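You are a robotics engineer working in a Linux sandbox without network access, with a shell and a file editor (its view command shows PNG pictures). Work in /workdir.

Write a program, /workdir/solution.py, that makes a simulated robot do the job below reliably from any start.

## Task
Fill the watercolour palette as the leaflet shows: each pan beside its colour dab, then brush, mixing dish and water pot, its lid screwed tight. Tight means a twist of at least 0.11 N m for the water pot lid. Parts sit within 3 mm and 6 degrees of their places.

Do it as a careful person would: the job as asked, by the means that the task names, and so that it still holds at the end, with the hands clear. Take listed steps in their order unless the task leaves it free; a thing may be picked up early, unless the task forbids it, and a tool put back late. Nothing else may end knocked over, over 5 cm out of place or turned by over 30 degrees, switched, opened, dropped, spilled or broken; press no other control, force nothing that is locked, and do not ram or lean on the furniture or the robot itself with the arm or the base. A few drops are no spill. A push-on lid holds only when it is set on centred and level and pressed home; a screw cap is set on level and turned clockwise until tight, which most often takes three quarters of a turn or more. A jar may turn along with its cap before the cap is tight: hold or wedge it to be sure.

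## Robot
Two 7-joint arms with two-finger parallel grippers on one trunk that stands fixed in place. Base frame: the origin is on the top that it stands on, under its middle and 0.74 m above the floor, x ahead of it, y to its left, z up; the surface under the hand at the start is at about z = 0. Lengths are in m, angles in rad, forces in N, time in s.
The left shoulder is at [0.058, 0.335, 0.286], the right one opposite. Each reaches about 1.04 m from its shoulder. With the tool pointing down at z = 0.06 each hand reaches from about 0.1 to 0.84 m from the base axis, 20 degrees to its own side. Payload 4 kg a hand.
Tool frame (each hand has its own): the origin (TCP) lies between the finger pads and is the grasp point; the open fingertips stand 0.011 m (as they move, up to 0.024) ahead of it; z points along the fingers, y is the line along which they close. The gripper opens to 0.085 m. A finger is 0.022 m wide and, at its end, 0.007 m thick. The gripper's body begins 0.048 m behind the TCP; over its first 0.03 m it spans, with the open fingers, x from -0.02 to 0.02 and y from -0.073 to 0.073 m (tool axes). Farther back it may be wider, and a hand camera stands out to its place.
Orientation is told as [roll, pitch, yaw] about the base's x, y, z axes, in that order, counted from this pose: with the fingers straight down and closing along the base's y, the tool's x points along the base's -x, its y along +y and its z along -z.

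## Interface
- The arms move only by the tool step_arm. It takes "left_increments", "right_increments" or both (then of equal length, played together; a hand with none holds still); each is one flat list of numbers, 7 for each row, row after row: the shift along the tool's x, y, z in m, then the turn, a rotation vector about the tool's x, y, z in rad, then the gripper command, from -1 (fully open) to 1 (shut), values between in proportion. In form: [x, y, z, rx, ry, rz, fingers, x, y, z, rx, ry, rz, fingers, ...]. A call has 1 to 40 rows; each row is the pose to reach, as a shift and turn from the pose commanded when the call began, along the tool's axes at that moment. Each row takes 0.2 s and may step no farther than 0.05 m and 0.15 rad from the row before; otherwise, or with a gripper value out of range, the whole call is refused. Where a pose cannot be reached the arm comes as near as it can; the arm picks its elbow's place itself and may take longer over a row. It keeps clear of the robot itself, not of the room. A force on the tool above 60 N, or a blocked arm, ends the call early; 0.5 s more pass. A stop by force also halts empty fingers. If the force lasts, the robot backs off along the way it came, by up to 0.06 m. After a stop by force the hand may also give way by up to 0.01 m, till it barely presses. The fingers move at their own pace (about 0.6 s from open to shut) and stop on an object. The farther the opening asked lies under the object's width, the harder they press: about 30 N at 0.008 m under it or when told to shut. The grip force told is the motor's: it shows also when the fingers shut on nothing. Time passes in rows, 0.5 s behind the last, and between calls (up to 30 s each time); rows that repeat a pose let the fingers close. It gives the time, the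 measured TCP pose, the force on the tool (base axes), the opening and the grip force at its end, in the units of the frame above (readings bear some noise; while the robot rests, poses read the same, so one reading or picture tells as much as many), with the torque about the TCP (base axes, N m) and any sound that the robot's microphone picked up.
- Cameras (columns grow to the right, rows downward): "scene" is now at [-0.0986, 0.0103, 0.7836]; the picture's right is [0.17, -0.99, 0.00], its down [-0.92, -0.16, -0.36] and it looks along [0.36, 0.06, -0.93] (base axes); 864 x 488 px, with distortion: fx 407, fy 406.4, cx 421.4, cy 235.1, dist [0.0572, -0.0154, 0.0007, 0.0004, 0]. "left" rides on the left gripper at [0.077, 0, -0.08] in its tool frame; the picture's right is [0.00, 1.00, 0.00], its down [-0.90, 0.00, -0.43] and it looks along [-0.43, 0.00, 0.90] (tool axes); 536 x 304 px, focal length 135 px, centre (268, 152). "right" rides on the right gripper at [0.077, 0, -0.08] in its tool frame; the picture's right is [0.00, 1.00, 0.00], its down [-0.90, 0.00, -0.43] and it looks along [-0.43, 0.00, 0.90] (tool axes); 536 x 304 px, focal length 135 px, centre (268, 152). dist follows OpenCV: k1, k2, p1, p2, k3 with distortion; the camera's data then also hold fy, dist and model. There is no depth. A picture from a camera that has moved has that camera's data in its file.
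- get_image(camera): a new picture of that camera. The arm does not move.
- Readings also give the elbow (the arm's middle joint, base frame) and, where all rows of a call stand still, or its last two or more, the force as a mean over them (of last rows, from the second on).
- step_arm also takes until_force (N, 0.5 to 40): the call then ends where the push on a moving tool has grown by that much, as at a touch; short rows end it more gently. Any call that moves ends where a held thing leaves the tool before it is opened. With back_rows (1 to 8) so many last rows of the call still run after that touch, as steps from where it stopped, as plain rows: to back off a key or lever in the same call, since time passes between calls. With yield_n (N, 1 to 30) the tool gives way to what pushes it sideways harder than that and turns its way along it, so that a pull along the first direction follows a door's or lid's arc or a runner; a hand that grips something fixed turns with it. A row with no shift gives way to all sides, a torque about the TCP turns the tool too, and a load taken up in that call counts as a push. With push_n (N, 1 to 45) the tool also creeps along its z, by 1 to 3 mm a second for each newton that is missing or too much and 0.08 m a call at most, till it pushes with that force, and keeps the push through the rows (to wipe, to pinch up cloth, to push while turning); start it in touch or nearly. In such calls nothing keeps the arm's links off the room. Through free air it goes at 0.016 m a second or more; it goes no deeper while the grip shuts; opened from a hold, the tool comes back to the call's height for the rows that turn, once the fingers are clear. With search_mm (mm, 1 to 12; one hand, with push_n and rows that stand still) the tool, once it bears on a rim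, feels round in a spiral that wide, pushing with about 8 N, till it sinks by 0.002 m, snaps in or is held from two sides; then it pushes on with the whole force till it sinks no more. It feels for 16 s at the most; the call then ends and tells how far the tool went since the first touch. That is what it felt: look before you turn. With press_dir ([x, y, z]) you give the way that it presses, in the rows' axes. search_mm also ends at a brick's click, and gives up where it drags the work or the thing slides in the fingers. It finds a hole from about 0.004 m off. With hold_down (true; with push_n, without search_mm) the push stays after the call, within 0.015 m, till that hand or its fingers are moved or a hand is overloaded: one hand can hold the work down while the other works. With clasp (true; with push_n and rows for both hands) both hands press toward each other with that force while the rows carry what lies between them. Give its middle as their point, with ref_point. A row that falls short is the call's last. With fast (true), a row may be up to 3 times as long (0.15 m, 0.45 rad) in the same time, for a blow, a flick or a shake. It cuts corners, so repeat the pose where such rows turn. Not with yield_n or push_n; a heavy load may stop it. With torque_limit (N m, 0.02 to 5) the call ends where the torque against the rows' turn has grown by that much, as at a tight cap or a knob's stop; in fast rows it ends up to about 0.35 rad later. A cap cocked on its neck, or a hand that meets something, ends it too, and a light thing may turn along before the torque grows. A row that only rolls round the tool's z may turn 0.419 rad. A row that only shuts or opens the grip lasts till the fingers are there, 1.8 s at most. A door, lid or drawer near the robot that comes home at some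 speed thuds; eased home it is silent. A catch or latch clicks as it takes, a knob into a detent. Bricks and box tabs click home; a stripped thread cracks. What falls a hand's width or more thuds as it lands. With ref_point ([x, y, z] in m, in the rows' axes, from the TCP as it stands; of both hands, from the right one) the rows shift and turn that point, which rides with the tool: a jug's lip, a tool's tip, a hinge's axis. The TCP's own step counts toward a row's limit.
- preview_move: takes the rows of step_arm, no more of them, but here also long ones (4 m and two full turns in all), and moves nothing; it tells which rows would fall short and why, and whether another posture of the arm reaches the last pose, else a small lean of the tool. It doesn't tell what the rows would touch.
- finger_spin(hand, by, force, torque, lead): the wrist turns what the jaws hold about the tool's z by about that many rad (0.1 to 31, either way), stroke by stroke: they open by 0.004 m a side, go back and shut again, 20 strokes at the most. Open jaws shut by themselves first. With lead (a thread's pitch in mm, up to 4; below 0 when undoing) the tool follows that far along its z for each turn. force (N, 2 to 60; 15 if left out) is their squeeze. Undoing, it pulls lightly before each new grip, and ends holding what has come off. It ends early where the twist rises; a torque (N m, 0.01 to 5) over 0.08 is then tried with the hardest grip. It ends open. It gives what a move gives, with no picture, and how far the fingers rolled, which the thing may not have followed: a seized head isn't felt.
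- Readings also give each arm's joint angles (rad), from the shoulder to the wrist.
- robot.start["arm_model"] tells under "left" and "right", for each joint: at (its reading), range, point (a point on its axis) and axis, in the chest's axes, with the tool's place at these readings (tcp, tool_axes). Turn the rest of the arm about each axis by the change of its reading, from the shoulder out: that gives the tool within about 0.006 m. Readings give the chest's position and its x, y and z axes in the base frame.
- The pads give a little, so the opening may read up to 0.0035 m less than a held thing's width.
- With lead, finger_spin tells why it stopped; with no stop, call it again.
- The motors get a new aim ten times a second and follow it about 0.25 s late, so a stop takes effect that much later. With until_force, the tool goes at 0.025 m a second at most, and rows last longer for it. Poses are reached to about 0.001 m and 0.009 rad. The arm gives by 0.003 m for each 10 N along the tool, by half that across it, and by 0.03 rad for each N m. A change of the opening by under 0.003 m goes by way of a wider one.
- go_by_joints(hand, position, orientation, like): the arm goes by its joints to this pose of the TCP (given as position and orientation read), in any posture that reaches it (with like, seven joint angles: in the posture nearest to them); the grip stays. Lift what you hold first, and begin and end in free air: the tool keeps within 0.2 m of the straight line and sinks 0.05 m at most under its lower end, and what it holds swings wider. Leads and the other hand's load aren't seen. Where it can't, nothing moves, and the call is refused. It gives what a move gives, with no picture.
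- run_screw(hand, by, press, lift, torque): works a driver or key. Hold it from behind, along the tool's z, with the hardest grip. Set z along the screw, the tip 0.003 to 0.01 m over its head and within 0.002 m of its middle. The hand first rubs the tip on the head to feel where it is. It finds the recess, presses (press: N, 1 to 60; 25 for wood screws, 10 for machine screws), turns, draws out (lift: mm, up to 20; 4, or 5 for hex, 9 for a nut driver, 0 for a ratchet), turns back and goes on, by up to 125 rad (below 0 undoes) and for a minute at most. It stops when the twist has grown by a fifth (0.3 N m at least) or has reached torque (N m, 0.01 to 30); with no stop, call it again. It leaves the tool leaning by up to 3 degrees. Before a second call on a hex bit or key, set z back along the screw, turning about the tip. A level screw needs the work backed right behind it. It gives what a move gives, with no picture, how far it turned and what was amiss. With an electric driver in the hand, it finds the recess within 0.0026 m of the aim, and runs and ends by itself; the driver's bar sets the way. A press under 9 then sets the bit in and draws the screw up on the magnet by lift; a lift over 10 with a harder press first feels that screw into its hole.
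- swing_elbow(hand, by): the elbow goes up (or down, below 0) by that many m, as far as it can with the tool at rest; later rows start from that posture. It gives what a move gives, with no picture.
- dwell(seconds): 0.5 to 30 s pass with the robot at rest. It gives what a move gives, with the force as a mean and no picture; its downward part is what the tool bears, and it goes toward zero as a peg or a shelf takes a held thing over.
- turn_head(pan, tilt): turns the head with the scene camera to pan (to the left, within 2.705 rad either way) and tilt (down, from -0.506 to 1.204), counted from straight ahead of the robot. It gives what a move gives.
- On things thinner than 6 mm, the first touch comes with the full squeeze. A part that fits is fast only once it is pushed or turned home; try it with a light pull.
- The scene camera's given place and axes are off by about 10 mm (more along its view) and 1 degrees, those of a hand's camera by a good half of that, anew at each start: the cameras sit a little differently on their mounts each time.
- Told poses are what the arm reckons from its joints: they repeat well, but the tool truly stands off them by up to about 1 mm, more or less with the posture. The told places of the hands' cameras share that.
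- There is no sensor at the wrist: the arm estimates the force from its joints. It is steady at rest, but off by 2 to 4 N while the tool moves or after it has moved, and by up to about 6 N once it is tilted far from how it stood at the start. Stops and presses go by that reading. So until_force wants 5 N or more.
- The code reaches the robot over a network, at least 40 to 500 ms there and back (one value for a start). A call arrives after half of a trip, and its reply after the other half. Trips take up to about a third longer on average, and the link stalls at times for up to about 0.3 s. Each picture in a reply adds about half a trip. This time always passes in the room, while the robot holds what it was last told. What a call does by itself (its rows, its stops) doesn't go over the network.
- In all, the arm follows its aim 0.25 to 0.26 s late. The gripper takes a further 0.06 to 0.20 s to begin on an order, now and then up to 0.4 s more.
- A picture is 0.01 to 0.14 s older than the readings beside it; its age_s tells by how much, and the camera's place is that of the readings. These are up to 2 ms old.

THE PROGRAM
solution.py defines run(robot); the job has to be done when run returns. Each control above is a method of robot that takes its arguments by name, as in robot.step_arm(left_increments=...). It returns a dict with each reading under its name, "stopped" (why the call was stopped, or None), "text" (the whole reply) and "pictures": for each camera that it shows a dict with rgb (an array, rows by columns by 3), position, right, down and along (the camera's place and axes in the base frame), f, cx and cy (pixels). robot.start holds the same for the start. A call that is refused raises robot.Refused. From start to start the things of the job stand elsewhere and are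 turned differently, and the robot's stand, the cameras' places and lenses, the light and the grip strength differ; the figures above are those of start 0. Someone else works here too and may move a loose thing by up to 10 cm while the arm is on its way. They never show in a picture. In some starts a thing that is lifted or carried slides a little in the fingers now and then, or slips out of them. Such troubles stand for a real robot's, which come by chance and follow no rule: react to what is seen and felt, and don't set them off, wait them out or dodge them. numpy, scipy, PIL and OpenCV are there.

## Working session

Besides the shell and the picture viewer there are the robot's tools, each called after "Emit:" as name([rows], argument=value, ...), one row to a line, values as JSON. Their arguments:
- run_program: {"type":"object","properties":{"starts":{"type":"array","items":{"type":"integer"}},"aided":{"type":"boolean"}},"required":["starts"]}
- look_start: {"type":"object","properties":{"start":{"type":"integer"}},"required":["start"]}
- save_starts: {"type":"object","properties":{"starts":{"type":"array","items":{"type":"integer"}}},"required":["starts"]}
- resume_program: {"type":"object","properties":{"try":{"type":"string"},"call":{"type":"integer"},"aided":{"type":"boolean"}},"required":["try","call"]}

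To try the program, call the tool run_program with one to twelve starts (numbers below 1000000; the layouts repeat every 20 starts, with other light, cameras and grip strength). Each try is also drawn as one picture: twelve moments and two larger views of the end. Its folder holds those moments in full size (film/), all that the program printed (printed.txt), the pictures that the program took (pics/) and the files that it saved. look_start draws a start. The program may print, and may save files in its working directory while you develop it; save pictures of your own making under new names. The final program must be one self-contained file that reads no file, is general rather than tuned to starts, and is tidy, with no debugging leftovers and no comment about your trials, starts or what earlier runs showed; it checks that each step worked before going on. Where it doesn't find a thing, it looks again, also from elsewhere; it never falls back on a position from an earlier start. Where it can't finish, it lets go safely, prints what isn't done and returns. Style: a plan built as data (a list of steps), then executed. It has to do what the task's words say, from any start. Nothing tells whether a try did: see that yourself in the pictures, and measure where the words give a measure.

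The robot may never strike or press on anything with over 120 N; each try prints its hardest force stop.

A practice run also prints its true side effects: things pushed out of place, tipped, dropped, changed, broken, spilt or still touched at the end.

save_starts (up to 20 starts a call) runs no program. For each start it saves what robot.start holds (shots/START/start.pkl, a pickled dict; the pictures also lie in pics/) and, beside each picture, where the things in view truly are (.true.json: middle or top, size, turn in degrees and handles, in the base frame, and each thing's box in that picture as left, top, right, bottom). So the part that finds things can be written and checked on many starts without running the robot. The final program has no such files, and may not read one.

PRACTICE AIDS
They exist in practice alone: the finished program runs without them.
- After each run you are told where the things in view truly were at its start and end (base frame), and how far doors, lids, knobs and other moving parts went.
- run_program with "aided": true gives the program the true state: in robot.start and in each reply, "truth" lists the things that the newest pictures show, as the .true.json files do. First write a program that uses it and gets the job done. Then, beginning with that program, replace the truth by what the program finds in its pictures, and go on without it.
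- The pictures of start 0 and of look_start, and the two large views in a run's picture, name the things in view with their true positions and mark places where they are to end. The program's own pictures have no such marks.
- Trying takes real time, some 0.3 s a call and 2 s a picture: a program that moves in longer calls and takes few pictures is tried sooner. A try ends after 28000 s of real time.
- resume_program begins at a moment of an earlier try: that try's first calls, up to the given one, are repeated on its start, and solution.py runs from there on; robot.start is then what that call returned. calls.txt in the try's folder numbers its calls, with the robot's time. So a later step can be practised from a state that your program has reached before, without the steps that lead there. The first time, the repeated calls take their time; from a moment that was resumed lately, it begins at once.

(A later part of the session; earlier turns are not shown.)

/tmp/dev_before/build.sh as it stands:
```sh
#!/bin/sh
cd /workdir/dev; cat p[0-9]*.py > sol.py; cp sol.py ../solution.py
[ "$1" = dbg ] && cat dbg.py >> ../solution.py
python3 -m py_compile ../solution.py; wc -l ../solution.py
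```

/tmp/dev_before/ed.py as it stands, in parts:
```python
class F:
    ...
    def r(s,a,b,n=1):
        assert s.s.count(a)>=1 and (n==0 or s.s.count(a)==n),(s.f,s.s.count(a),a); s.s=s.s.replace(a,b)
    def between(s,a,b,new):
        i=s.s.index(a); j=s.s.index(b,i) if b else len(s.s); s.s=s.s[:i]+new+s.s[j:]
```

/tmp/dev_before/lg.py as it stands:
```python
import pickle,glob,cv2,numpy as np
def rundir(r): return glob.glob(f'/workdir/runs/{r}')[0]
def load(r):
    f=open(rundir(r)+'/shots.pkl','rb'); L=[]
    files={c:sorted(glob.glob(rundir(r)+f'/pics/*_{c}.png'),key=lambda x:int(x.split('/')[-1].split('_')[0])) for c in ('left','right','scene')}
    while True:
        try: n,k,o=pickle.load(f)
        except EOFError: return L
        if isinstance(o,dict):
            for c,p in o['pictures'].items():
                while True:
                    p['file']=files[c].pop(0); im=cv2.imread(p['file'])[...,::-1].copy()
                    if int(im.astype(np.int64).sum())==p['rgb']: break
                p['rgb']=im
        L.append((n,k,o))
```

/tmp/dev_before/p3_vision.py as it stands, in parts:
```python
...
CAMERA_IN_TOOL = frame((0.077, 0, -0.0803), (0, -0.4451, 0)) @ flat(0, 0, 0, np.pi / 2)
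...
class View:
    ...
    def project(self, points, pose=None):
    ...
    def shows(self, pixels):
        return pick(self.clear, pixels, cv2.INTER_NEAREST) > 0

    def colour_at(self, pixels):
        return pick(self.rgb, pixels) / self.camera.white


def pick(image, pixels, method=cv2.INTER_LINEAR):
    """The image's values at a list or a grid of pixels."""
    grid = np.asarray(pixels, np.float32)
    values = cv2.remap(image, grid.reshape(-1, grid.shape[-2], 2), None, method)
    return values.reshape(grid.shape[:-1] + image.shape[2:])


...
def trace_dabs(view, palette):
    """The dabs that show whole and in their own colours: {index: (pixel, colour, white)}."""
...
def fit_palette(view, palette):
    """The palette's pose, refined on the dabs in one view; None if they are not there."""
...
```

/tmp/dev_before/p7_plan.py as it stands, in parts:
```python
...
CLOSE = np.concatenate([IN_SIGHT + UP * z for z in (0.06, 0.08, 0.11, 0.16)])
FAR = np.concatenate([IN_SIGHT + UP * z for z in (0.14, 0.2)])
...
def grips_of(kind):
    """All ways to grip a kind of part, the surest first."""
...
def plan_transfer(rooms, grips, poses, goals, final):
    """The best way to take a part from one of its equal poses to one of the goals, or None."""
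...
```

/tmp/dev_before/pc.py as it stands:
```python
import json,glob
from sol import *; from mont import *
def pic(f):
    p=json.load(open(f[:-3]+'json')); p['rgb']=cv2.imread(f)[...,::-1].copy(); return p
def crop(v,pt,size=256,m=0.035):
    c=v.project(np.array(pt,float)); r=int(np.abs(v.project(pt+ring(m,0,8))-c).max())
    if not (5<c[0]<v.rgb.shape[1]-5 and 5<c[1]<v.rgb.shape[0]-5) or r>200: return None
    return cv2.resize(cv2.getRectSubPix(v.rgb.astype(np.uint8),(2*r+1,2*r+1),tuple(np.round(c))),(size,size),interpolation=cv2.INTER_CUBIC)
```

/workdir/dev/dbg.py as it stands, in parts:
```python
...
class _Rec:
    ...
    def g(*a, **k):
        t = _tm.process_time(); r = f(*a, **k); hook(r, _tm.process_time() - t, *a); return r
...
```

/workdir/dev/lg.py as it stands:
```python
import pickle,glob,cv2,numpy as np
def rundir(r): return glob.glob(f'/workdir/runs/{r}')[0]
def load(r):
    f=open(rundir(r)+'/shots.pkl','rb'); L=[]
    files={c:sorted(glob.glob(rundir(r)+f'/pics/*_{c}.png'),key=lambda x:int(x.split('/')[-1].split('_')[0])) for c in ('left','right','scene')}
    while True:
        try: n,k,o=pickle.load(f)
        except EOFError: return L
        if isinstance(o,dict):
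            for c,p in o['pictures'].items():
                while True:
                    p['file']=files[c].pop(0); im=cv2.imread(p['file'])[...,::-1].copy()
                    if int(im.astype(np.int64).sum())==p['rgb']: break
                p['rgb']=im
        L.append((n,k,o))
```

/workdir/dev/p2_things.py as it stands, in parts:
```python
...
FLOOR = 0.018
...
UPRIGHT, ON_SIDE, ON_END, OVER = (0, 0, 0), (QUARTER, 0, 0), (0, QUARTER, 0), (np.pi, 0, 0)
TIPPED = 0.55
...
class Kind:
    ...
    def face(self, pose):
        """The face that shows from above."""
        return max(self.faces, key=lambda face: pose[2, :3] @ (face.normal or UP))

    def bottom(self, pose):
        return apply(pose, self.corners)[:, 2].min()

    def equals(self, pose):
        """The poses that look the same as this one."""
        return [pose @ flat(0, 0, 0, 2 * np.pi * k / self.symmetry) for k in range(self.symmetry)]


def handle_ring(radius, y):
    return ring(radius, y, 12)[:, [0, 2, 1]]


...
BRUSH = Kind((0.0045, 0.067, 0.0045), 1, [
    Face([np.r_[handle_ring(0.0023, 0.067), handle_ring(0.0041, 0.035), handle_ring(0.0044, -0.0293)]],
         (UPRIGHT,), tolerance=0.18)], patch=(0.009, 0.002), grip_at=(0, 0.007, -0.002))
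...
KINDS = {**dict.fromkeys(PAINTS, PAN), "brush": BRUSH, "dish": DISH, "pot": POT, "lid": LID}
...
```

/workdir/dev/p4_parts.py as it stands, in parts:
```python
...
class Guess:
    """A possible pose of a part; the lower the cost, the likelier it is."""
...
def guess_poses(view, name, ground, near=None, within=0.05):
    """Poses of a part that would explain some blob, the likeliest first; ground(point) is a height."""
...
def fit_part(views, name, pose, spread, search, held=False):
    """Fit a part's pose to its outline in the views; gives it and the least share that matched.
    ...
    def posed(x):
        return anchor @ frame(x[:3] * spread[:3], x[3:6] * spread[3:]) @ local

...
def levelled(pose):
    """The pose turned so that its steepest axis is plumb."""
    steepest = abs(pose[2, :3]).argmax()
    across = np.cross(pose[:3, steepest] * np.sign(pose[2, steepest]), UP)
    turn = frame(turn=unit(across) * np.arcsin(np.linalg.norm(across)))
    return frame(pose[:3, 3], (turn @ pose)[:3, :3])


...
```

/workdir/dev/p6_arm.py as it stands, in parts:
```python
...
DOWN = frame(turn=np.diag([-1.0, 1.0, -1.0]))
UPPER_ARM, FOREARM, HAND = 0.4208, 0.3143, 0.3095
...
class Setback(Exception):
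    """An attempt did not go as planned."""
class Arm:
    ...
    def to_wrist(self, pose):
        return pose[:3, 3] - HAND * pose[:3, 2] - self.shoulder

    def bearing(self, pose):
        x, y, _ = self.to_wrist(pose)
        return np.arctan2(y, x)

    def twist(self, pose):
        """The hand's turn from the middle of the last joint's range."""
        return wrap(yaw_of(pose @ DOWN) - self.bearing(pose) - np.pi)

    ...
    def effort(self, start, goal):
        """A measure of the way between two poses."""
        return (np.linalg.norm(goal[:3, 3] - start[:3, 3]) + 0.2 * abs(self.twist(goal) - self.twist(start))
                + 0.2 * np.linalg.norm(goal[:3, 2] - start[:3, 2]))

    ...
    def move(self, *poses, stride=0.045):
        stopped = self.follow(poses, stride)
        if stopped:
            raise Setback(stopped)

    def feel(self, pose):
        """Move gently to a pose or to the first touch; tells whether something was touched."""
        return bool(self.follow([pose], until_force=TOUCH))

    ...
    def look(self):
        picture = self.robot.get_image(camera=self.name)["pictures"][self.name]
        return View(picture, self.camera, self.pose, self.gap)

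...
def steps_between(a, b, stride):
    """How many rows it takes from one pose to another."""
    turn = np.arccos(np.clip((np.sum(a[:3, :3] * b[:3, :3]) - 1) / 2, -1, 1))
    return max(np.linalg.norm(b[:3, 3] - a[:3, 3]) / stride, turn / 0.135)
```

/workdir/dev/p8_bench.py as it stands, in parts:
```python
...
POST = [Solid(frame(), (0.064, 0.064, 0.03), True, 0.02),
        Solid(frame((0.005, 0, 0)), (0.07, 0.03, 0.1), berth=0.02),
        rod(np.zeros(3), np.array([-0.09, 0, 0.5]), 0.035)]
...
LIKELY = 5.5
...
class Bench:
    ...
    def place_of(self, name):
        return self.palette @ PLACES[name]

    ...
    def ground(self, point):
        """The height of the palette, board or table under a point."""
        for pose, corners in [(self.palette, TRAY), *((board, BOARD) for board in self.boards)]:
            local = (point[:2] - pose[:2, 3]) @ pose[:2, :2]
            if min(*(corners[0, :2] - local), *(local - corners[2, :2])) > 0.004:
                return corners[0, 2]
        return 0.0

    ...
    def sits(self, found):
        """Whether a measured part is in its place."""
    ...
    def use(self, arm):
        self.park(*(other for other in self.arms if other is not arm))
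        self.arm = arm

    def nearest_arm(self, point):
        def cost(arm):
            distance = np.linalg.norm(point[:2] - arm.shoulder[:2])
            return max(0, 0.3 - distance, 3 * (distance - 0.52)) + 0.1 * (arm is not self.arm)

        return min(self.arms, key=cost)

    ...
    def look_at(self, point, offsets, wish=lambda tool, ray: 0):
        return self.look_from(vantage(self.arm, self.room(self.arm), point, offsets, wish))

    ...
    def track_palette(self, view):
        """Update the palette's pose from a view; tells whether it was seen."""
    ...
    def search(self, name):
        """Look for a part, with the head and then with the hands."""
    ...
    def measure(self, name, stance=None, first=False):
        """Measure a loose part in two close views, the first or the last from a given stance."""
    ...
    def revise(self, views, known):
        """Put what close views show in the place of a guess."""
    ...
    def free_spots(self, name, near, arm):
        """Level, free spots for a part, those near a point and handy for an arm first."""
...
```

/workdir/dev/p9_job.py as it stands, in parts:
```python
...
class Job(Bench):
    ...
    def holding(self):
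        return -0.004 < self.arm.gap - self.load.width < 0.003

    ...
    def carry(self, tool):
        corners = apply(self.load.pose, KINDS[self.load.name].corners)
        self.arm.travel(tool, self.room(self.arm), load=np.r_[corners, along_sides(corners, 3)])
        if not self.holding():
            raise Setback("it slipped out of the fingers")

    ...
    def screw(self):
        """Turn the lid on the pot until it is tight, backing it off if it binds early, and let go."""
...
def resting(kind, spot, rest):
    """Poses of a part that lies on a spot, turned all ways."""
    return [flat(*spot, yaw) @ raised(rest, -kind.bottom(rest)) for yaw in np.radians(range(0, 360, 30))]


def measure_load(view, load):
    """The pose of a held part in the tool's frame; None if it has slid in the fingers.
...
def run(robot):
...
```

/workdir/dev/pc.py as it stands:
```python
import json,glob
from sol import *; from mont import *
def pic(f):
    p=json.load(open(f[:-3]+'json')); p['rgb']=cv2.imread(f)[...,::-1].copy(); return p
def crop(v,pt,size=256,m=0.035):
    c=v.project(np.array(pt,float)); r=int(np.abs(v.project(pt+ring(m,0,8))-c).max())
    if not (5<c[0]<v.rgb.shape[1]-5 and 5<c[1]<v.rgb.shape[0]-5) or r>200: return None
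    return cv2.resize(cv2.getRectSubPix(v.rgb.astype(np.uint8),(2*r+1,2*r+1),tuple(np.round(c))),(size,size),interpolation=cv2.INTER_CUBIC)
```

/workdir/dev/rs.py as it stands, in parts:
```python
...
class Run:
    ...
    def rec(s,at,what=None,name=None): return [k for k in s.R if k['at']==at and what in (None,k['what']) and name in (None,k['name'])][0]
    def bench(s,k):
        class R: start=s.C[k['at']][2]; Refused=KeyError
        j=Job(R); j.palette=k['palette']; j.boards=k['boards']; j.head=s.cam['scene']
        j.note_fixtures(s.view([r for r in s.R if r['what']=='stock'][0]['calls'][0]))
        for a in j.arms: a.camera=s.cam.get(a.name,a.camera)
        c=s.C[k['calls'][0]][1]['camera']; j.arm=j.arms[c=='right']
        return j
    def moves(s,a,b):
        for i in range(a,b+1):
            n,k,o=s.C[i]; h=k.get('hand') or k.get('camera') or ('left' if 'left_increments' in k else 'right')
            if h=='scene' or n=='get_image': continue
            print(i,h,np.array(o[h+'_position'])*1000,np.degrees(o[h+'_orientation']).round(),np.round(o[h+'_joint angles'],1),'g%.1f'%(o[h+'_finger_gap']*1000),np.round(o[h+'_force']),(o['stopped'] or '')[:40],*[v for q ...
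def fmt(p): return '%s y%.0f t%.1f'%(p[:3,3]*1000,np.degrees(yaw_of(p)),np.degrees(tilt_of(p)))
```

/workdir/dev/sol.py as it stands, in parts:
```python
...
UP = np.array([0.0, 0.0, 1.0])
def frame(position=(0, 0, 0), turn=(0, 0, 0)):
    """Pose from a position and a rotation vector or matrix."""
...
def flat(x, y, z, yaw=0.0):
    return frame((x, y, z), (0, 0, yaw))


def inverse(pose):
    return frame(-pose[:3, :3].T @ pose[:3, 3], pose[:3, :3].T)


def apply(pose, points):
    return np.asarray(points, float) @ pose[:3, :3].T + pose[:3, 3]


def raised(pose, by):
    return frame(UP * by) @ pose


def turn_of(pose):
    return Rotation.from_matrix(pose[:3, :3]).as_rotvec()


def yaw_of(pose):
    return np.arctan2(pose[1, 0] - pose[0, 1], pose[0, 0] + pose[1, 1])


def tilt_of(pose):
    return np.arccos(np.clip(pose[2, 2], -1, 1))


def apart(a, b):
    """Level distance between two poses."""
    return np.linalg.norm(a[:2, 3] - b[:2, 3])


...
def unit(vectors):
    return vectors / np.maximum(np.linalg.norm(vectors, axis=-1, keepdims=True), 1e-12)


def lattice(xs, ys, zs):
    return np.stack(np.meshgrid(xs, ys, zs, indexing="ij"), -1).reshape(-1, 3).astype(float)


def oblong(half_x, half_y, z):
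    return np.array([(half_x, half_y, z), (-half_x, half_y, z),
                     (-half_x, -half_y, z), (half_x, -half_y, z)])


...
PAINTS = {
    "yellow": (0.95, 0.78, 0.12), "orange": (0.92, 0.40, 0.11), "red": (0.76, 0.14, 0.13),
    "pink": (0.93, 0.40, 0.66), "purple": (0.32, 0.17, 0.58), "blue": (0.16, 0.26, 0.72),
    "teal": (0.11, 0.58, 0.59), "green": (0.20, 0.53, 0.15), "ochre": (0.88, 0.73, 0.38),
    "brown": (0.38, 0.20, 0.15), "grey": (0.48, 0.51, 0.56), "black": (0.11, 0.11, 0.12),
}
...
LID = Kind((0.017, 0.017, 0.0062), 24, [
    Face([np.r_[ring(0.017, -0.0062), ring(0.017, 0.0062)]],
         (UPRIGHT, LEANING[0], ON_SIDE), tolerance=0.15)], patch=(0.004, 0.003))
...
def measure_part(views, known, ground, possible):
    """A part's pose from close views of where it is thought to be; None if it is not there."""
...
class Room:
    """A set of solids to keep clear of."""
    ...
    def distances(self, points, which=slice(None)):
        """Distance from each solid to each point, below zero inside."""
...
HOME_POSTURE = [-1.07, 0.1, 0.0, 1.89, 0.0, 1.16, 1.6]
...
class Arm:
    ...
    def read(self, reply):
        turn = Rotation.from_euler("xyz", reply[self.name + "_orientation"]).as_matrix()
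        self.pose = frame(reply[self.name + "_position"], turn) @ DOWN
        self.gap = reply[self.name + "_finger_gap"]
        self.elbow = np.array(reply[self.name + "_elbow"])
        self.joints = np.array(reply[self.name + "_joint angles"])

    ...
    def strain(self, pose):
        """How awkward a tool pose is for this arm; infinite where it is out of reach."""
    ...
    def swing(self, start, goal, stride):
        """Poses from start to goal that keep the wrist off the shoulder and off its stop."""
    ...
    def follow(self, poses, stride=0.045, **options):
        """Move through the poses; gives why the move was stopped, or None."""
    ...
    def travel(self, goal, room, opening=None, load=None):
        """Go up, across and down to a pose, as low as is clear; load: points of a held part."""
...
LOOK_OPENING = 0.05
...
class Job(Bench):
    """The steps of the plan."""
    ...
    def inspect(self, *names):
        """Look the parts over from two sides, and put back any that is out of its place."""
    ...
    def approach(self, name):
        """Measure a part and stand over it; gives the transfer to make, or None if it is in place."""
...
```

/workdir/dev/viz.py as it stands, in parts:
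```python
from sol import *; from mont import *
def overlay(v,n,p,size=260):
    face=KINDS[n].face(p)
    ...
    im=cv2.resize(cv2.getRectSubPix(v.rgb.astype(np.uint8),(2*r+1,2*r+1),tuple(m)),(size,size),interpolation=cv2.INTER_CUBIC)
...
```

```bash
cd /workdir/dev && cat ed.py && cat > e1.py <<'E'
from ed import F
with F('p2_things.py') as f:
    f.r('''    patch: half the length and height of what the fingers can bear on, round grip_at.
''','''    patch: half the length and height of what the fingers can bear on, round grip_at.
    sinks: how far it goes down past the rim of its seat.
''')
    f.r('''    patch: tuple
    grip_at''','''    patch: tuple
    sinks: float
    grip_at''')
    f.r('''(0, 0, -1), "white")], patch=(0.0095, 0.006))''','''(0, 0, -1), "white")], patch=(0.0095, 0.006), sinks=0.0043)
HANDLE = (-0.0283, 0.067)''')
    f.r('handle_ring(0.0023, 0.067), handle_ring(0.0041, 0.035), handle_ring(0.0044, -0.0293)','handle_ring(0.0044, HANDLE[0]), handle_ring(0.0041, 0.035), handle_ring(0.0023, HANDLE[1])')
    f.r('patch=(0.009, 0.002), ','patch=(0.009, 0.002), sinks=0.0075, ')
    f.r('patch=(0.004, 0.007))','patch=(0.004, 0.007), sinks=0.0058)')
    f.r('(UPRIGHT, ON_SIDE, OVER), tolerance=0.22)], patch=(0.011, 0.009), ','(UPRIGHT, ON_SIDE), tolerance=0.22)], patch=(0.011, 0.009), sinks=0.011, ')
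    f.r('patch=(0.004, 0.003))','patch=(0.004, 0.003), sinks=0.004)')
with F('p3_vision.py') as f:
    f.r('''def fit_palette(view, palette):
    """The palette's pose, refined on the dabs in one view; None if they are not there."""
    dabs = trace_dabs(view, palette)
    if len(dabs) < 2:''','''def fit_palette(view, palette, least):
    """The palette's pose, refined on at least so many dabs in one view; None if they are not there."""
    dabs = trace_dabs(view, palette)
    if len(dabs) < least:''')
with F('p4_parts.py') as f:
    f.r('WORKSPACE = np.array([(-0.12, -0.75), (0.75, 0.75)])','WORKSPACE = np.array([(-0.05, -0.75), (0.75, 0.75)])\nREDNESS = (1, -2, 1)')
    f.r('''    return posed(x), min(matched) - 0.05 * max(0, abs(x[6:]).max() - 5)
''','''    pose = align_brush(views, posed(x)) if name == "brush" else posed(x)
    return pose, min(matched) - 0.05 * max(0, abs(x[6:]).max() - 5)


def along_brush(view, pose, ys, aside=0.0, above=0.0):
    """The colours on a line beside or in front of a brush's axis, and where that line shows."""
    toward = unit(apply(inverse(pose), view.pose[:3, 3]) * (1, 0, 1))
    pixels = view.project(apply(pose, lattice([0], ys, [0]) + above * toward + aside * np.cross(toward, (0, 1, 0))))
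    return view.colour_at(pixels), view.shows(pixels)


def align_brush(views, pose):
    """A brush's pose, slid along itself onto its red handle and turned with its tip the right way."""
    def handle_shows(view):
        colours, shown = along_brush(view, pose, np.mean(HANDLE) + shifts)
        return shown * (np.clip(colours @ REDNESS / (colours.sum(1) + 0.05), 0, 0.3) - 0.15)

    def tip_shows(view, pose):
        (left, tip, right), shown = zip(*(along_brush(view, pose, HANDLE[0] - np.linspace(0.006, 0.032, 20), aside)
                                          for aside in (-0.0065, 0, 0.0065)))
        contrast = np.linalg.norm([left - tip, right - tip], axis=2).min(0) / (np.linalg.norm(left + right, axis=1) + 0.1)
        return np.all(shown, 0) @ (np.minimum(contrast, 0.25) - 0.09)

    shifts = np.arange(-100, 101) * 0.001
    covered = np.convolve(sum(map(handle_shows, views)), np.ones(95), "same")
    pose = pose @ frame((0, shifts[np.argmax(covered - abs(shifts))], 0))
    pose = max(pose, pose @ flat(0, sum(HANDLE), 0, np.pi), key=lambda p: sum(tip_shows(view, p) for view in views))
    shifts, found, weights = np.linspace(-0.008, 0.008, 65), [0], [0.01]
    for view in views:
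        colours, shown = zip(*(along_brush(view, pose, HANDLE[0] + shifts, aside, 0.0036)
                               for aside in (-0.0015, 0, 0.0015)))
        rise = np.gradient(sum(colours) @ REDNESS)
        found.append(np.average(shifts, weights=np.maximum(rise - 0.3 * rise.max(), 1e-9)))
        slant = unit(apply(inverse(pose), view.pose[:3, 3]) - (0, HANDLE[0], 0))[1]
        weights.append(np.all(shown) / (0.15 + slant ** 2))
    return pose @ frame((0, np.average(found, weights=weights), 0))
''')
    f.r('outlines[0]))).mean() > 0.7','outlines[0]))).all()')
    f.r('        if matched < 0.85:\n','        if matched < 0.85 or kind is BRUSH:\n')
    f.r('cost = 1 - matched + 0.15 * bool(face.colour)','cost = 1 - matched + 0.15 * (tilt_of(pose) > 1)')
    f.r('''        return guess
    if abs(sunk) < 0.003:''','''        return Guess(name, raised(guess.pose, max(0, -kind.bottom(guess.pose))), guess.cost)
    if -0.003 < sunk < 0.0045:''')
with F('p6_arm.py') as f:
    f.r('by_joint = -self.side * self.joints[6]','by_joint = -self.side * (self.joints[4] + self.joints[6])')
    f.between('''        reach, twist = np.linalg.norm(wrist), abs(self.twist(pose))''','''    def effort(''','''        reach, twist, bearing = np.linalg.norm(wrist), abs(self.twist(pose)), self.side * self.bearing(pose)
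        if not (0.256 < np.hypot(*wrist[:2]) and reach < 0.715 and twist < 2.45 and -1.5 < bearing < 2.1):
            return np.inf
        if np.hypot(*(wrist + (0, 2 * self.shoulder[1], 0))[:2]) < 0.19:
            return np.inf
        slope = np.arcsin(wrist[2] / reach) - np.arccos(
            (reach ** 2 + FOREARM ** 2 - UPPER_ARM ** 2) / (2 * reach * FOREARM))
        outward, upward = unit(wrist[:2]) @ pose[:2, 2], pose[2, 2]
        bend = outward * np.sin(slope) - upward * np.cos(slope)
        if bend < 0 or outward * np.cos(slope) + upward * np.sin(slope) < np.cos(1.9):
            return np.inf
        failures = sum(steps_between(pose, other, 0.035) < 1.5 for other in self.spoilt)
        return 10 * max(0, 0.3 - reach, reach - 0.62) + 0.6 * max(0, twist - 1.6) + 3 * max(0, 0.25 - bend) + failures

''')
    f.between('''            lean = turn_of(pose @ DOWN @ flat(0, 0, 0, -yaw_of(pose @ DOWN)))''','''        lengths = np.cumsum(''','''            lean = turn_of(flat(0, 0, 0, -self.bearing(pose)) @ pose @ DOWN @ flat(0, 0, 0, -twist - np.pi))
            ends.append(np.r_[self.bearing(pose), np.hypot(*self.to_wrist(pose)[:2]), pose[2, 3], twist, lean])
        sweep = min(abs(ends[1][0] - ends[0][0]), 3) + 1e-6
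        poses = []
        for share in np.linspace(0, 1, 160)[1:]:
            bearing, radius, z, twist, *lean = ends[0] + share * (ends[1] - ends[0])
            chord = np.sin(sweep) / (np.sin(sweep * (1 - share)) / ends[0][1] + np.sin(sweep * share) / ends[1][1])
            easy = 0.31 + 0.25 * np.linalg.norm(lean) + 0.6 * max(0, z - 0.17)
            wrist = flat(*self.shoulder, bearing) @ frame((max(chord, min(radius, easy)), 0, 0), lean)
            pose = wrist @ flat(0, 0, -HAND, twist + np.pi) @ DOWN
            poses.append(raised(pose, z - pose[2, 3]))
''')
    f.r('0.15, 0.2, 0.26])','0.15, 0.19])')
    f.r('''    def untangle(self):
        """Take the posture at home that leaves all joints room to turn."""
        if self.joints[1] < 0 or''','''    def tangled(self):
        """Whether the shoulder or the wrist has turned over."""
        return self.joints[1] < 0 or abs(self.joints[4]) > 1.6 or self.joints[5] < -0.6

    def untangle(self):
        """Take the posture at home that leaves all joints room to turn."""
        if self.tangled() or''')
with F('p7_plan.py') as f:
    f.r('''def vantage(''','''def unseen(tool, points):
    """The share of the points that the hand's camera would have out of its picture or behind the fingers."""
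    seen = apply(inverse(tool @ CAMERA_IN_TOOL), points)
    x, y = (seen[:, :2] / np.maximum(seen[:, 2:], 1e-3)).T
    return np.mean((abs(x) > 1.6) | (abs(y) > 0.95) | (y > 0.08) & (abs(x) > 0.17))


def vantage(''')
with F('p8_bench.py') as f:
    f.r('''        return (np.hypot(*off[:2, 3]) < 0.0024 and''','''        return (np.hypot(*off[:2, 3]) < (0.002 if kind is BRUSH else 0.0024) and''')
    f.r('''proud < 0.0025 and turn < 0.1 and tilt_of(off) < 0.2
                and (kind''','''proud < 0.0025
                and turn < 0.1 and tilt_of(off) < 0.2 and (kind''')
    f.r('fit_palette(view, self.palette)','fit_palette(view, self.palette, 2)')
    f.r('fit_palette(view, rough)','fit_palette(view, rough, 5)')
    f.between('''        kind = KINDS[guess.name]
        colour = kind.face''','''            some = [guess for guess in guess_poses''','''        def colour(guess):
            return KINDS[guess.name].face(guess.pose).colour or guess.name

        point = guess.pose[:3, 3]
        misses = [apart(miss.pose, guess.pose) < 0.015 for miss in self.refuted if colour(miss) == colour(guess)]
        doubt = 2.5 * sum(misses) + 3 * (colour(guess) in ("white", "grey") and self.ground(point) == FLOOR)
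        if colour(guess) == "white":
            by_fixture = point[0] < 0.1 or Room(POST + self.fixtures).distances(point[None]).min() < 0.012
            doubt += 1.2 + min(len(misses), 2) + 2 * by_fixture
        return doubt

    def take_stock(self, view, limit, names=KINDS):
        """Note the likely places of the parts that are unaccounted for."""
        room, guesses = self.room(None if view.camera is self.head else self.arm), []
        for name in [name for name in names if name not in self.poses()]:
''')
    f.between('''            taken = any(apart(''','''    def search(''','''            rivals = [self.loose[name].cost if name in self.loose else 0 for name in self.overlapping(guess)]
            if guess.name not in self.loose and all(2 * guess.cost + 1 - rival < limit for rival in rivals):
                if guess.cost < limit:
                    self.loose[guess.name] = guess

    def overlapping(self, guess):
        """The other parts that are thought to be at the very place of this one."""
        return [name for name, pose in self.poses().items()
                if name != guess.name and np.linalg.norm((pose - guess.pose)[:3, 3] * (1, 1, 1.5)) < 0.016]

''')
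    f.r('''            self.take_stock(view, limit)
            if name in self.loose:
                return
''','''            self.take_stock(view, limit, [name])
            if name in self.loose:
                self.use(self.nearest_arm(self.loose[name].pose[:3, 3]))
                with contextlib.suppress(Setback):
                    return self.measure(name, first=True)
                self.loose.pop(name, None)
''')
    f.between('''        def from_front(tool, ray):''','''        stance = stance or''','''        corners = apply(known.pose, KINDS[name].corners)
        blind = known.pose[:3, 1] * (name == "brush")

        def from_front(tool, ray):
            return 10 * max(0, (0.45 if on_edge else 0.7) - axis @ ray) + 4 * unseen(tool, corners)

        def from_aside(tool, ray):
            alike = np.dot(*(unit(way - way @ blind * blind) for way in (ray, eye_of(stance.tool) - point)))
            return from_front(tool, -ray if on_edge else ray) + arm.effort(tool, stance.tool) + 30 * max(0, alike - 0.85)

''')
    f.r('''if on_edge else UP))

        corners''','''if on_edge else UP))
        corners''')
    f.r('''            for view in views:
                self.take_stock(view, LIKELY)
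            raise''','''            self.take_stock(views[-1], LIKELY)
            raise''')
    f.r('''        if self.sits(found):
''','''        for name in self.overlapping(found):
            self.loose.pop(name, None)
        if self.sits(found):
''')
    f.r('''                if any(g.cost < 4 for view in views for g in guess_poses(view, other, self.ground, point, 0.08)):
''','''                if not self.overlapping(known) and any(
                        g.cost < 4 for view in views for g in guess_poses(view, other, self.ground, point, 0.08)):
''')
with F('p9_job.py') as f:
    f.between('''        point = np.mean([self.place_of(name)''','''        if not self.track_palette(views[-1]):''','''        corners = np.concatenate([apply(self.place_of(name), oblong(*KINDS[name].half)) for name in names])

        def from_side(way):
            return lambda tool, ray: 4 * np.linalg.norm(ray - way) + tilt_of(tool @ DOWN) + 30 * unseen(tool, corners)

        views = [self.look_at((corners.min(0) + corners.max(0)) / 2, CLOSE, from_side(self.palette[:3, :3] @ way))
                 for way in ((0.3, 0.1, 0.95), (-0.4, -0.1, 0.91))]
''')
    f.r('''        if arm.joints[1] < 0:''','''        if arm.tangled():''')
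    f.between('''        rest = frame(turn=ON_SIDE if tilt_of(pose) > 2.2 else UPRIGHT)''','''    def transfer(''','''        transfer = plan_detour(rooms, kind, pose, self.free_spots(name, pose[:3, 3], ideal.arm)[:5]) or direct
        if transfer is None:
            raise Setback("there is no room to grip it")
        return transfer

''')
    f.between('''        for _ in range(3):
            self.carry(raised(self.palette @ seat''','''        if load.name == "lid":
            tool = raised''','''        for looked in (False, True):
            self.carry(raised(self.palette @ seat @ inverse(load.pose), 0.025))
            view = arm.look()
            pose = measure_load(view, load)
            if pose is None:
                return False
            if not self.track_palette(view) and not looked:
                self.carry(vantage(arm, self.room(arm), self.palette[:3, 3], FAR[FAR[:, 0] > 0.08], lambda tool, ray: 0))
                if not self.track_palette(arm.look()):
                    raise Setback("the palette is not to be seen")
                continue
            tool = self.palette @ seat @ inverse(pose)
            if apart(tool, arm.pose) < 0.006:
                break
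        else:
            self.carry(raised(tool, 0.025))
''')
    f.between('''        arm = self.arm
        for shift in''','''    def screw(''','''        arm, sinks = self.arm, KINDS[self.load.name].sinks

        def height_at(shift):
            aim = frame(apply(flat(0, 0, 0, yaw_of(tool @ DOWN)), (*shift, 0))) @ tool
            if not arm.feel(raised(aim, sinks + 0.008)):
                arm.feel(raised(aim, -0.002))
            if not self.holding():
                raise Setback("it slipped out of the fingers")
            return arm.pose[2, 3] - tool[2, 3]

        heights = {}
        for shift in ((0, 0), (0.0015, 0), (-0.0015, 0), (0, 0.0015), (0, -0.0015), (0.003, 0), (-0.003, 0)):
            heights[shift] = height_at(shift)
            if heights[shift] < 0.56 * sinks:
                return True
            arm.move(raised(arm.aim, sinks + 0.002))
        shift = min(heights, key=lambda shift: heights[shift] + 0.5 * np.hypot(*shift))
        return self.load.name != "lid" and heights[shift] < MOST_SLIDE and height_at(shift) < MOST_SLIDE

''')
    f.r('VAGUE = 20\n','MOST_SLIDE = 0.008\nVAGUE = 20\n')
    f.between('''def resting(kind''','''def run(robot)''','''def measure_load(view, load):
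    """The pose of a held part in the tool's frame; None if it has slid far in the fingers.

    One view cannot tell a shift along the tool's x from one along its z, so each gets half the blame.
    The brush shows neither: it is checked once it lies in its cradles.
    """
    if load.name == "brush":
        return load.pose
    pose, matched = fit_part([view], load.name, view.tool @ load.pose,
                             np.array([0.003, 0.0004, 0.0003, 0.02, 0.04, 0.02]), 4, held=True)
    shift = (inverse(view.tool) @ pose - load.pose)[0, 3]
    if matched < 0.3 or abs(shift) > 0.005:
        return None
    return frame(np.clip(shift, -0.0012, 0.0012) * np.array([0.55, 0, 0.55])) @ load.pose


''')
with F('p7_plan.py') as f:
    f.r('''def eye_of(''','''def resting(kind, spot, rest):
    """Poses of a part that lies on a spot, turned all ways."""
    return [flat(*spot, yaw) @ raised(rest, -kind.bottom(rest)) for yaw in np.radians(range(0, 360, 30))]


def plan_detour(rooms, kind, pose, spots):
    """A transfer to a free spot that leaves a part upright, nearer to it, or handy for that; or None."""
    def plan(poses, goals):
        return plan_transfer(rooms, grips_of(kind), poses, goals, False)

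    better = frame(turn=ON_SIDE if tilt_of(pose) > 2.2 else UPRIGHT)
    for spot in spots:
        transfer = plan(kind.equals(pose), resting(kind, spot, better))
        if transfer:
            return transfer
    for spot in spots if tilt_of(pose) > TIPPED else []:
        lying = resting(kind, spot, frame(turn=levelled(pose)[:3, :3]))
        onward = plan([equal for one in lying for equal in kind.equals(one)], resting(kind, spot, better))
        transfer = onward and plan(kind.equals(pose), kind.equals(onward.pick.tool @ inverse(onward.grip.tool)))
        if transfer:
            return transfer
    return None


def eye_of(''')
E
python3 e1.py && ./build.sh
```

```text
class F:
    def __init__(s,f): s.f=f; s.s=open(f).read()
    def __enter__(s): return s
    def __exit__(s,t,*a):
        if t is None: open(s.f,'w').write(s.s)
    def r(s,a,b,n=1):
        assert s.s.count(a)>=1 and (n==0 or s.s.count(a)==n),(s.f,s.s.count(a),a); s.s=s.s.replace(a,b)
    def between(s,a,b,new):
        i=s.s.index(a); j=s.s.index(b,i) if b else len(s.s); s.s=s.s[:i]+new+s.s[j:]
1886 ../solution.py
```

```bash
cd /workdir/dev && cat > t_set.py <<'E'
from rs import *
import pickle,sys
S=pickle.load(open('/tmp/set_%s_%s.pkl'%(sys.argv[1],sys.argv[2]),'rb'))
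last=None
for k in S:
    t=k['truth']
    if not t: continue
    p=flat(*t['centre'],np.radians(t['yaw']+90))
    for v in k['views']: v.rgb=v.rgb.astype(np.float32)
    j=Job.__new__(Job); j.palette=k['palette']; j.boards=k['boards']; j.fixtures=[]
    cov=[v.shows(v.project(apply(p,KINDS[k['name']].corners))).mean() for v in k['views']]
    if k['run']!=last: print(); print(k['run'][-2:],end=' '); last=k['run']
    g=measure_part(k['views'],Guess(k['name'],k['pose'],0),j.ground,j.possible)
    k['views']=None
    if g:
        e=inverse(p)@g.pose
        print('%d:%s%s%s%s'%(k['at'],(e[:3,3]*1000).round(1),' FLIP' if e[1,1]<0 and k['name']=='brush' else '',' T%.0f'%np.degrees(tilt_of(e)) if tilt_of(e)>.1 else '','' if min(cov)>.99 else '*'),end=' ')
    else: print('%d:NONE%s'%(k['at'],'' if min(cov)>.99 else '*'),end=' ')
E
(python3 t_set.py 011 brush & python3 t_set.py 011 pot > /tmp/o; wait; cat /tmp/o) | tr -s ' '
```

```text
22 343:[-0.8 -0.2 1.3] 357:[-0. 1.4 -3.1]* 437:[0.5 0.4 2.1] 441:[0.6 0.2 0.2] 
23 345:[-0.1 -0.8 1. ]* 359:[ 0.1 -1. 1.5] T8* 419:[ 0.1 -0.1 2.4] 427:[ 0. -0.4 0.6]* 442:[-0.1 -0.6 0.5]* 455:[-0.2 -0.7 1.2] 492:[ 0.5 -0.4 0.9] 509:[-0.2 0.3 1.1]* 513:[-0.3 0.5 0.3] T6* 528:[ 0.5 -0.2 -0.4]* 
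24 388:[ 0. -1. 1.1]* 402:[-0.5 1.5 -3.3]* 408:NONE* 414:NONE* 420:NONE* 426:[-0.7 1. -3.2]* 432:[-0.5 1.1 -2.3] T19* 
25 382:[-0.4 -1.2 2. ]* 396:[-0.2 -0.4 0.8] T19* 400:[ 0.5 -0.1 2.3] T12* 407:[ 0.7 -2.3 2.8]* 421:[ 0.1 -0.2 0.6] T12* 501:[ 0.1 -0.3 1.4]* 505:[ 0.1 -0.3 0.6] 
26 445:NONE* 496:[-1.1 1. -4.6]* 510:[-0.7 -0.4 2. ]* 514:[-0.5 -0.6 2.4]* 528:[-0.5 -0.2 -0.2]* 542:[-0.4 -0. 0.2] T6* 552:[-0. -0.3 0.8] T14* 557:[0.2 0.4 0.6] T13* 562:[-0.1 -0.2 0.1]* 567:[ 0.1 -0. 0.2] T7* 571:[-0. -0.1 -0.3] 
27 301:[-0.3 -0.4 0.9]* 324:[-0.2 -0.4 0.9]* 398:[-1. 0.3 0.8] 402:[-0.9 0.5 -0. ] 
30 396:[-0.7 -0.8 1.4]* 402:[-0.7 0.3 0.6] T25* 408:[-0.1 0.1 2. ] T37* 419:NONE* 424:[-0.6 0.6 0.5] 429:[-0.3 0.4 1.5]* 465:[ 0.1 -0. 2.3]* 479:[-0.5 -0.2 0.7]* 541:[-0.8 -0.2 1.6] 
32 373:[-0.3 -0.3 1.9]* 409:[ 0.4 -0.3 1.1]* 425:[-0.4 0.6 2.2]* 436:NONE* 441:[-0. 0.5 0.8] 478:[-0.3 0.1 1. ]* 493:[ 0.7 -0. 1.3]* 497:[ 0.8 -0.1 1.1] T6* 518:[-0.1 -0.5 0.5] 588:[-0.3 -0.5 2.2] 592:[-0.1 0.2 0.7] 
33 341:[-0.6 0.2 -0.3]* 355:[0.3 0.3 3. ]* 359:[ 0.6 -0.9 3.3]* 395:[-0.1 0.1 0.6] T8* 409:[0.2 0.2 0.4] T7 423:[ 0.4 -2. 3.1] T17* 503:[-1.4 0.1 1. ] 507:[-1.3 0.7 0.8] 543:[-1.4 0.8 1.1]* 555:[-0.8 0.4 2.3] T6* 567:[-0.5 -0.1 2.2]* 586:[ 0.1 -0.1 -0. ] 590:[ 0.2 -0.2 0.4] T8* 599:[0.2 0.1 0.3] T9 607:[ 0.4 -0.1 0.7] T10 615:[0.4 0.2 0.2] T9 623:[ 0.3 -0.1 0.8] T10 627:[ 0. 0.1 -0.2]* 
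22 380:[ 0.2 -1. -0.2]* 384:[ 0.2 -0.9 -0.5]* 389:[ 0.2 -0.9 -0.9]* 403:[ 0.2 -0.4 -0.1] 
23 383:[-0.4 -0.5 -1. ] 397:[-0.2 -0. -0.1]* 
25 443:[-1.8 -0.2 1.4] T8* 447:[ 0. -0. -0.4] 451:[-0.2 -0.2 -0.1]* 465:[-0.3 -0.8 -0.1]* 479:[ 0.4 -0.3 -0.2] 
27 348:[-0.2 -0.5 -0.8] 362:[-0.1 -0.2 -0.6] 376:[ 0.2 -1. -0.4] 
30 501:[-0.3 0.3 -1. ] 515:[-0.1 0.1 1.9]* 519:[-0.9 0.3 -1.4]* 
32 540:[-1.2 0.3 -0.6] 554:[-0.4 0.5 -0.1] 
33 447:[-0.9 0.2 -0.2] 451:[-1.5 0.4 -0.8] 455:[-1.5 0.3 -1. ] 469:[-0.9 0.8 -0.3] 
```

```bash
cd /workdir/dev && cat > e2.py <<'E'
from ed import F
with F('p4_parts.py') as f:
    f.r('''    local = inverse(anchor) @ pose
''','''    if name == "brush":
        anchor, spread = pose, spread * (1, 1, 1, 1, 0, 1)
    local = inverse(anchor) @ pose
''')
with F('p8_bench.py') as f:
    f.between('''        return (np.hypot(*off[:2, 3]) <''','''    def room(''','''        aside, above = (0.002, 0.0038) if kind is BRUSH else (0.0024, 0.0025)
        return (np.hypot(*off[:2, 3]) < aside and proud < above and turn < 0.1 and tilt_of(off) < 0.2
                and (kind is not LID or self.tight))

''')
E
python3 e2.py; ./build.sh; sed -i "s/Guess(k\['name'\],k\['pose'\],0)/Guess(k['name'],levelled(k['pose']),0)/" t_set.py; python3 t_set.py 011 brush | tr -s ' ' | grep -E "^(22|24|26|30)" &
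cat > t34.py <<'E'
from rs import *
import time
r=Run('011_start34')
k=r.rec(197,'measure','ochre')
j=r.bench(k); j.placed=set(list(PAINTS)[:8])
vs=[r.view(c) for c in k['calls']]
j.loose['ochre']=g=Guess('ochre',k['pose'],3); j.revise(vs,g)
for i in range(4):
    t=time.time(); tr=j.plan('ochre'); p=tr.place.tool@inverse(tr.grip.tool)
    print(tr.arm.name,fmt(tr.pick.tool@DOWN),fmt(tr.place.tool@DOWN),fmt(p),tr.final,'%.1f %.1fs'%(tr.cost,time.time()-t)); j.loose['ochre']=Guess('ochre',p,0)
    a=tr.arm; a.aim=tr.pick.tool; a.joints[6]=-a.side*a.twist(a.aim); a.joints[4]=0
    w=a.swing(tr.pick.tool,tr.place.tool,.03); print(np.array([steps_between(x,y,.03) for x,y in zip([tr.pick.tool]+w,w)]), np.array([a.strain(x) for x in w]))
    if tr.final: break
E
python3 t34.py; wait
```

```text
1889 ../solution.py
left [198.1 286.5  31. ] y171 t30.0 [349.7 253.   37. ] y81 t30.0 [350.  255.   15.5] y-9 t90.0 False 4.7 3.4s
[0.9 0.8 0.9 0.8 0.8 0.9 0.8 0.8 0.9 0.8 0.8 0.9 0.8 0.8] [0. 0. 0. 0. 0. 0. 0. 0. 0. 0. 0. 0. 0. 0.]
left [353.3 275.   31.5] y-99 t45.0 [342.  241.2  32.2] y-120 t45.0 [350. 255.  12.] y150 t0.0 False 4.0 0.9s
[0.9 0.9 0.8 0.8 0.8 0.9 0.9 0.8 0.9 0.8 0.9 0.9 0.8 0.8 0.8 0.9 0.8] [0.  0.  0.  0.  0.  0.  0.  0.  0.  0.  0.  0.1 0.1 0.2 0.2 0.2 0.3]
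left [351.5 257.6  34.6] y-120 t0.0 [279.2  95.   46.6] y90 t0.0 [279.2  98.   24. ] y-0 t0.0 True 1.5 0.3s
[0.9 0.9 0.9 0.9 0.9 0.9 0.9 0.9 0.9 0.9 0.9 0.7 0.9 0.9 0.9 0.9 0.9 0.9 0.9 0.9 0.9 0.9 0.7] [0. 0. 0. 0. 0. 0. 0. 0. 0. 0. 0. 0. 0. 0. 0. 0. 0. 0. 0. 0. 0. 0. 0.]
22 343:[-0.8 -0.2 1.3] 357:[-0. 1.5 -3.1]* 437:[ 0.4 1. -5.5] 441:[0.6 0.2 0.4] 
24 388:[ 0. -1. 1.1]* 402:[-0.5 1.4 -3.3]* 408:NONE* 414:[-0.6 1.1 -3.4]* 420:NONE* 426:[-0.7 1.1 -3.3]* 432:NONE* 
26 445:NONE* 496:[-1.1 1.2 -5.2]* 510:[-0.6 -0.4 2.2]* 514:[-0.5 -0.6 2.2]* 528:[-0.5 -0.3 0.1]* 542:[-0.4 0. 0.1]* 552:[ 0. -0.4 0.4]* 557:[0.2 0.3 0.2]* 562:[ 0.1 -0.1 0.7]* 567:[ 0.1 -0.1 0.1]* 571:[-0. -0.1 -0.4] 
30 396:[-0.7 -0.4 0.9]* 402:[-0.7 0.3 0.7]* 408:[-0.1 0.1 2.4]* 419:NONE* 424:[-0.6 0.6 0.6] 429:[-0.4 0.4 1.4]* 465:[ 0.1 -0. 2.3]* 479:[-0.5 -0.2 0.7]* 541:[-0.8 -0.2 1.6] 
```

```bash
cd /workdir/dev && cat > t_v.py <<'E'
from rs import *
import time,sol
r=Run('011_start24')
k=r.rec(402,'measure','brush')
j=r.bench(k); j.placed=set(PAINTS)
j.loose['brush']=Guess('brush',raised(levelled(k['result'][0]),.003),3)
pts=apply(j.loose['brush'].pose,BRUSH.corners)
class Done(Exception): pass
L=[]
def lf(tool,opening=0):
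    j.arm.aim=tool; L.append(1); print(j.arm.name,fmt(tool@DOWN),'eye',apply(inverse(ref),eye_of(tool))*1000,'unseen %.2f'%unseen(tool,pts))
    if len(L)%2==0: raise Done
j.look_from=lf; j.park=lambda *a:0
ref=j.loose['brush'].pose
t=time.time()
try: j.approach('brush')
except Done: print(time.time()-t)
j.loose={}
for names in (list(PAINTS),list(PAINTS)+['brush','dish','lid']):
    ref=j.palette; j.placed=set(names); pts=np.concatenate([apply(j.place_of(n),KINDS[n].corners) for n in names])
    try: j.inspect(*names)
    except Done: pass
E
python3 t_v.py
```

```text
left [338.5 149.5  77.8] y90 t20.1 eye [-97.3 -28.8 122.5] unseen 0.00
left [405.1 129.3  70.7] y120 t0.0 eye [  0.  -70.  146.7] unseen 0.00
0.9546575546264648
left [295.2 165.  140. ] y120 t0.0 eye [ 74.1  11.7 220.3] unseen 0.00
left [276.9  96.7 140. ] y30 t0.0 eye [-49.3 -28.6 220.3] unseen 0.00
left [236.9  52.5 154.6] y-180 t0.0 eye [ 54.4 -34.2 234.9] unseen 0.00
left [186.9 102.5 204.6] y90 t0.0 eye [-72.6 -61.3 284.9] unseen 0.00
```

```bash
cd /workdir/dev && cat > e3.py <<'E'
from ed import F
with F('p9_job.py') as f:
    f.between('''        def from_side(way):''','''        if not self.track_palette(views[-1]):''','''        def from_side(side, tool, ray):
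            return 6 * abs(ray @ self.palette[:3, 1] - side) + 10 * max(0, 0.85 - ray[2]) + 30 * unseen(tool, corners)

        views = [self.look_at((corners.min(0) + corners.max(0)) / 2, CLOSE, functools.partial(from_side, side))
                 for side in (0.38, -0.38)]
''')
    f.r('''    ("inspect", *PAINTS, "brush", "dish", "lid"),
''','''    ("inspect", "dish", "lid"),
    ("inspect", *PAINTS, "brush"),
''')
E
python3 e3.py; ./build.sh; sed -i "s/list(PAINTS)+\['brush','dish','lid'\]/list(PAINTS)+['brush'],['dish','lid']/" t_v.py; python3 t_v.py
cat > ../solution.py < sol.py; cat >> ../solution.py <<'E'

def run(robot):
    job = Job(robot); arm = job.arms[0]; arm.opening = arm.gap
    print(arm.joints, arm.pose[:3, 3], arm.tangled())
    job.arms[1].aim = job.arms[1].pose
    try: arm.travel(arm.home, job.room(arm), LOOK_OPENING)
    except Setback as e: print('travel', e)
    print(arm.joints, arm.pose[:3, 3])
    def go(p):
        try:
            arm.read(robot.go_by_joints(hand=arm.name, position=p[:3, 3].tolist(), orientation=Rotation.from_matrix((p @ DOWN)[:3, :3]).as_euler('xyz').tolist(), like=HOME_POSTURE)); arm.aim = arm.pose
        except robot.Refused as e: print('refused', e)
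        print(arm.joints, arm.pose[:3, 3])
    go(arm.home)
    if arm.tangled():
        w = arm.to_wrist(arm.aim); c = w + arm.shoulder
        p = frame(c, 0.9 * unit(np.cross(w, UP))) @ frame(-c) @ arm.aim
        print(arm.follow([p]), arm.joints)
        go(arm.aim); go(arm.home)
E
python3 -c "
from rs import *
r=Run('011_start30'); r.moves(368,376)"
```

```text
1890 ../solution.py
left [338.5 149.5  77.8] y90 t20.1 eye [-97.3 -28.8 122.5] unseen 0.00
left [405.1 129.3  70.7] y120 t0.0 eye [  0.  -70.  146.7] unseen 0.00
1.0011565685272217
left [319.5 226.1 149.4] y90 t20.1 eye [ 59.9  94.7 251.3] unseen 0.00
left [337.8  51.1 140. ] y30 t0.0 eye [ 11.7 -74.1 220.3] unseen 0.00
left [319.5 221.9 151.4] y90 t20.1 eye [ 59.9  90.5 253.3] unseen 0.00
left [337.8  46.9 142. ] y30 t0.0 eye [ 11.7 -78.3 222.3] unseen 0.00
left [230.1  66.2  85.3] y60 t20.1 eye [-51.8 -59.3 187.2] unseen 0.00
left [342.5 -19.  106.1] y60 t0.0 eye [  44.7 -172.3  186.4] unseen 0.00
369 left [278.1  26.4  71.3] [ 0. -0. 90.] [ 1.6  0.7  0.9  2.1  2.4 -0.7 -1.8] g30.0 [-2.  0.  0.] 
370 left [278.8  26.3  56.5] [ 0. -0. 90.] [ 1.5  0.7  0.8  2.1  2.3 -0.7 -1.7] g30.0 [-1.  0.  0.] 
371 left [278.6  25.8  47. ] [ 0. -0. 90.] [ 1.5  0.7  0.8  2.1  2.3 -0.7 -1.7] g30.0 [-1.  1.  1.] stopped in row 1 (left hand): the force 
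372 left [278.6  25.8  47. ] [ 0. -0. 90.] [ 1.5  0.7  0.8  2.1  2.3 -0.7 -1.7] g36.0 [-1.  0.  0.] 
373 left [278.   26.2  91.8] [ 0. -0. 90.] [ 1.6  0.6  0.9  2.1  2.4 -0.8 -1.8] g36.0 [-2.  2. -1.] 
374 left [278.2  26.1  91.7] [ 0. -0. 90.] [ 1.6  0.6  0.9  2.1  2.4 -0.8 -1.8] g50.0 [-1.  2. -1.] 
376 left [278.6 139.   83.5] [ 0.  0. 90.] [ 1.4  0.5  0.9  2.3  2.4 -0.6 -1.5] g50.0 [-1.  0. -1.] 
```

Emit:
resume_program(try="011_start30", call=373)

```text
start 30: the program ran to its end; ended at 679 s after 6 calls; force stops 0; side effects: none; picture: runs/012_start30/film.png
truly, at the start (base frame, m): paint pan middle [0.402, 0.285, 0.012], turned 176.0 degrees; paint pan middle [0.127, 0.238, 0.006], turned 94.0 degrees; paint pan middle [0.149, -0.095, 0.006], turned -11.0 degrees; paint pan middle [0.327, 0.295, 0.012], turned 90.0 degrees; paint pan middle [0.275, 0.465, 0.006], turned 72.0 degrees; paint pan middle [0.152, -0.349, 0.006], turned 141.0 degrees; paint pan middle [0.292, 0.227, 0.012], turned 108.0 degrees; paint pan middle [0.368, 0.234, 0.012], turned -160.0 degrees; paint pan middle [0.212, 0.305, 0.012], turned -75.0 degrees; paint pan middle [0.242, -0.181, 0.012], turned -179.0 degrees; paint pan middle [0.355, 0.386, 0.012], turned -81.0 degrees; paint pan middle [0.463, 0.406, 0.006], turned -167.0 degrees; pocket brush middle [0.413, -0.235, 0.018], turned -90.0 degrees; square water pot middle [0.333, -0.15, 0.024], turned -90.0 degrees; mixing dish middle [0.264, -0.305, 0.014], turned 41.0 degrees; water pot lid middle [0.339, -0.207, 0.012], turned 171.0 degrees
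truly, at the end (base frame, m): paint pan middle [0.341, 0.145, 0.024], turned -90.0 degrees; paint pan middle [0.341, 0.122, 0.024], turned 90.0 degrees; paint pan middle [0.341, 0.099, 0.024], turned 90.0 degrees; paint pan middle [0.341, 0.075, 0.024], turned -90.0 degrees; paint pan middle [0.341, 0.051, 0.024], turned -90.0 degrees; paint pan middle [0.341, 0.029, 0.024], turned 90.0 degrees; paint pan middle [0.279, 0.145, 0.024], turned 90.0 degrees; paint pan middle [0.279, 0.121, 0.024], turned -90.0 degrees; paint pan middle [0.279, 0.099, 0.024], turned -91.0 degrees; paint pan middle [0.279, 0.075, 0.024], turned -90.0 degrees; paint pan middle [0.279, 0.052, 0.024], turned -90.0 degrees; paint pan middle [0.279, 0.028, 0.024], turned 90.0 degrees; pocket brush middle [0.413, -0.235, 0.018], turned -90.0 degrees; square water pot middle [0.333, -0.15, 0.024], turned -90.0 degrees; mixing dish middle [0.264, -0.305, 0.014], turned 41.0 degrees; water pot lid middle [0.339, -0.207, 0.012], turned 171.0 degrees
[ 1.585  0.621  0.916  2.073  2.438 -0.792 -1.801] [0.2779 0.0263 0.0921] True
[ 0.098  0.283  1.461  1.904  2.847 -1.225 -1.159] [0.2195 0.6201 0.2686]
refused it found no way there; nothing moved
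[ 0.098  0.283  1.461  1.904  2.847 -1.225 -1.159] [0.2195 0.6201 0.2686]
None [ 0.021  0.201  1.297  1.908  2.302 -0.375 -0.78 ]
[-1.326  0.115 -0.284  1.871  0.145  0.264  1.463] [0.3368 0.8327 0.3864]
[-1.101  0.101 -0.038  1.878  0.007  1.162  1.583] [0.2202 0.6198 0.2703]
```

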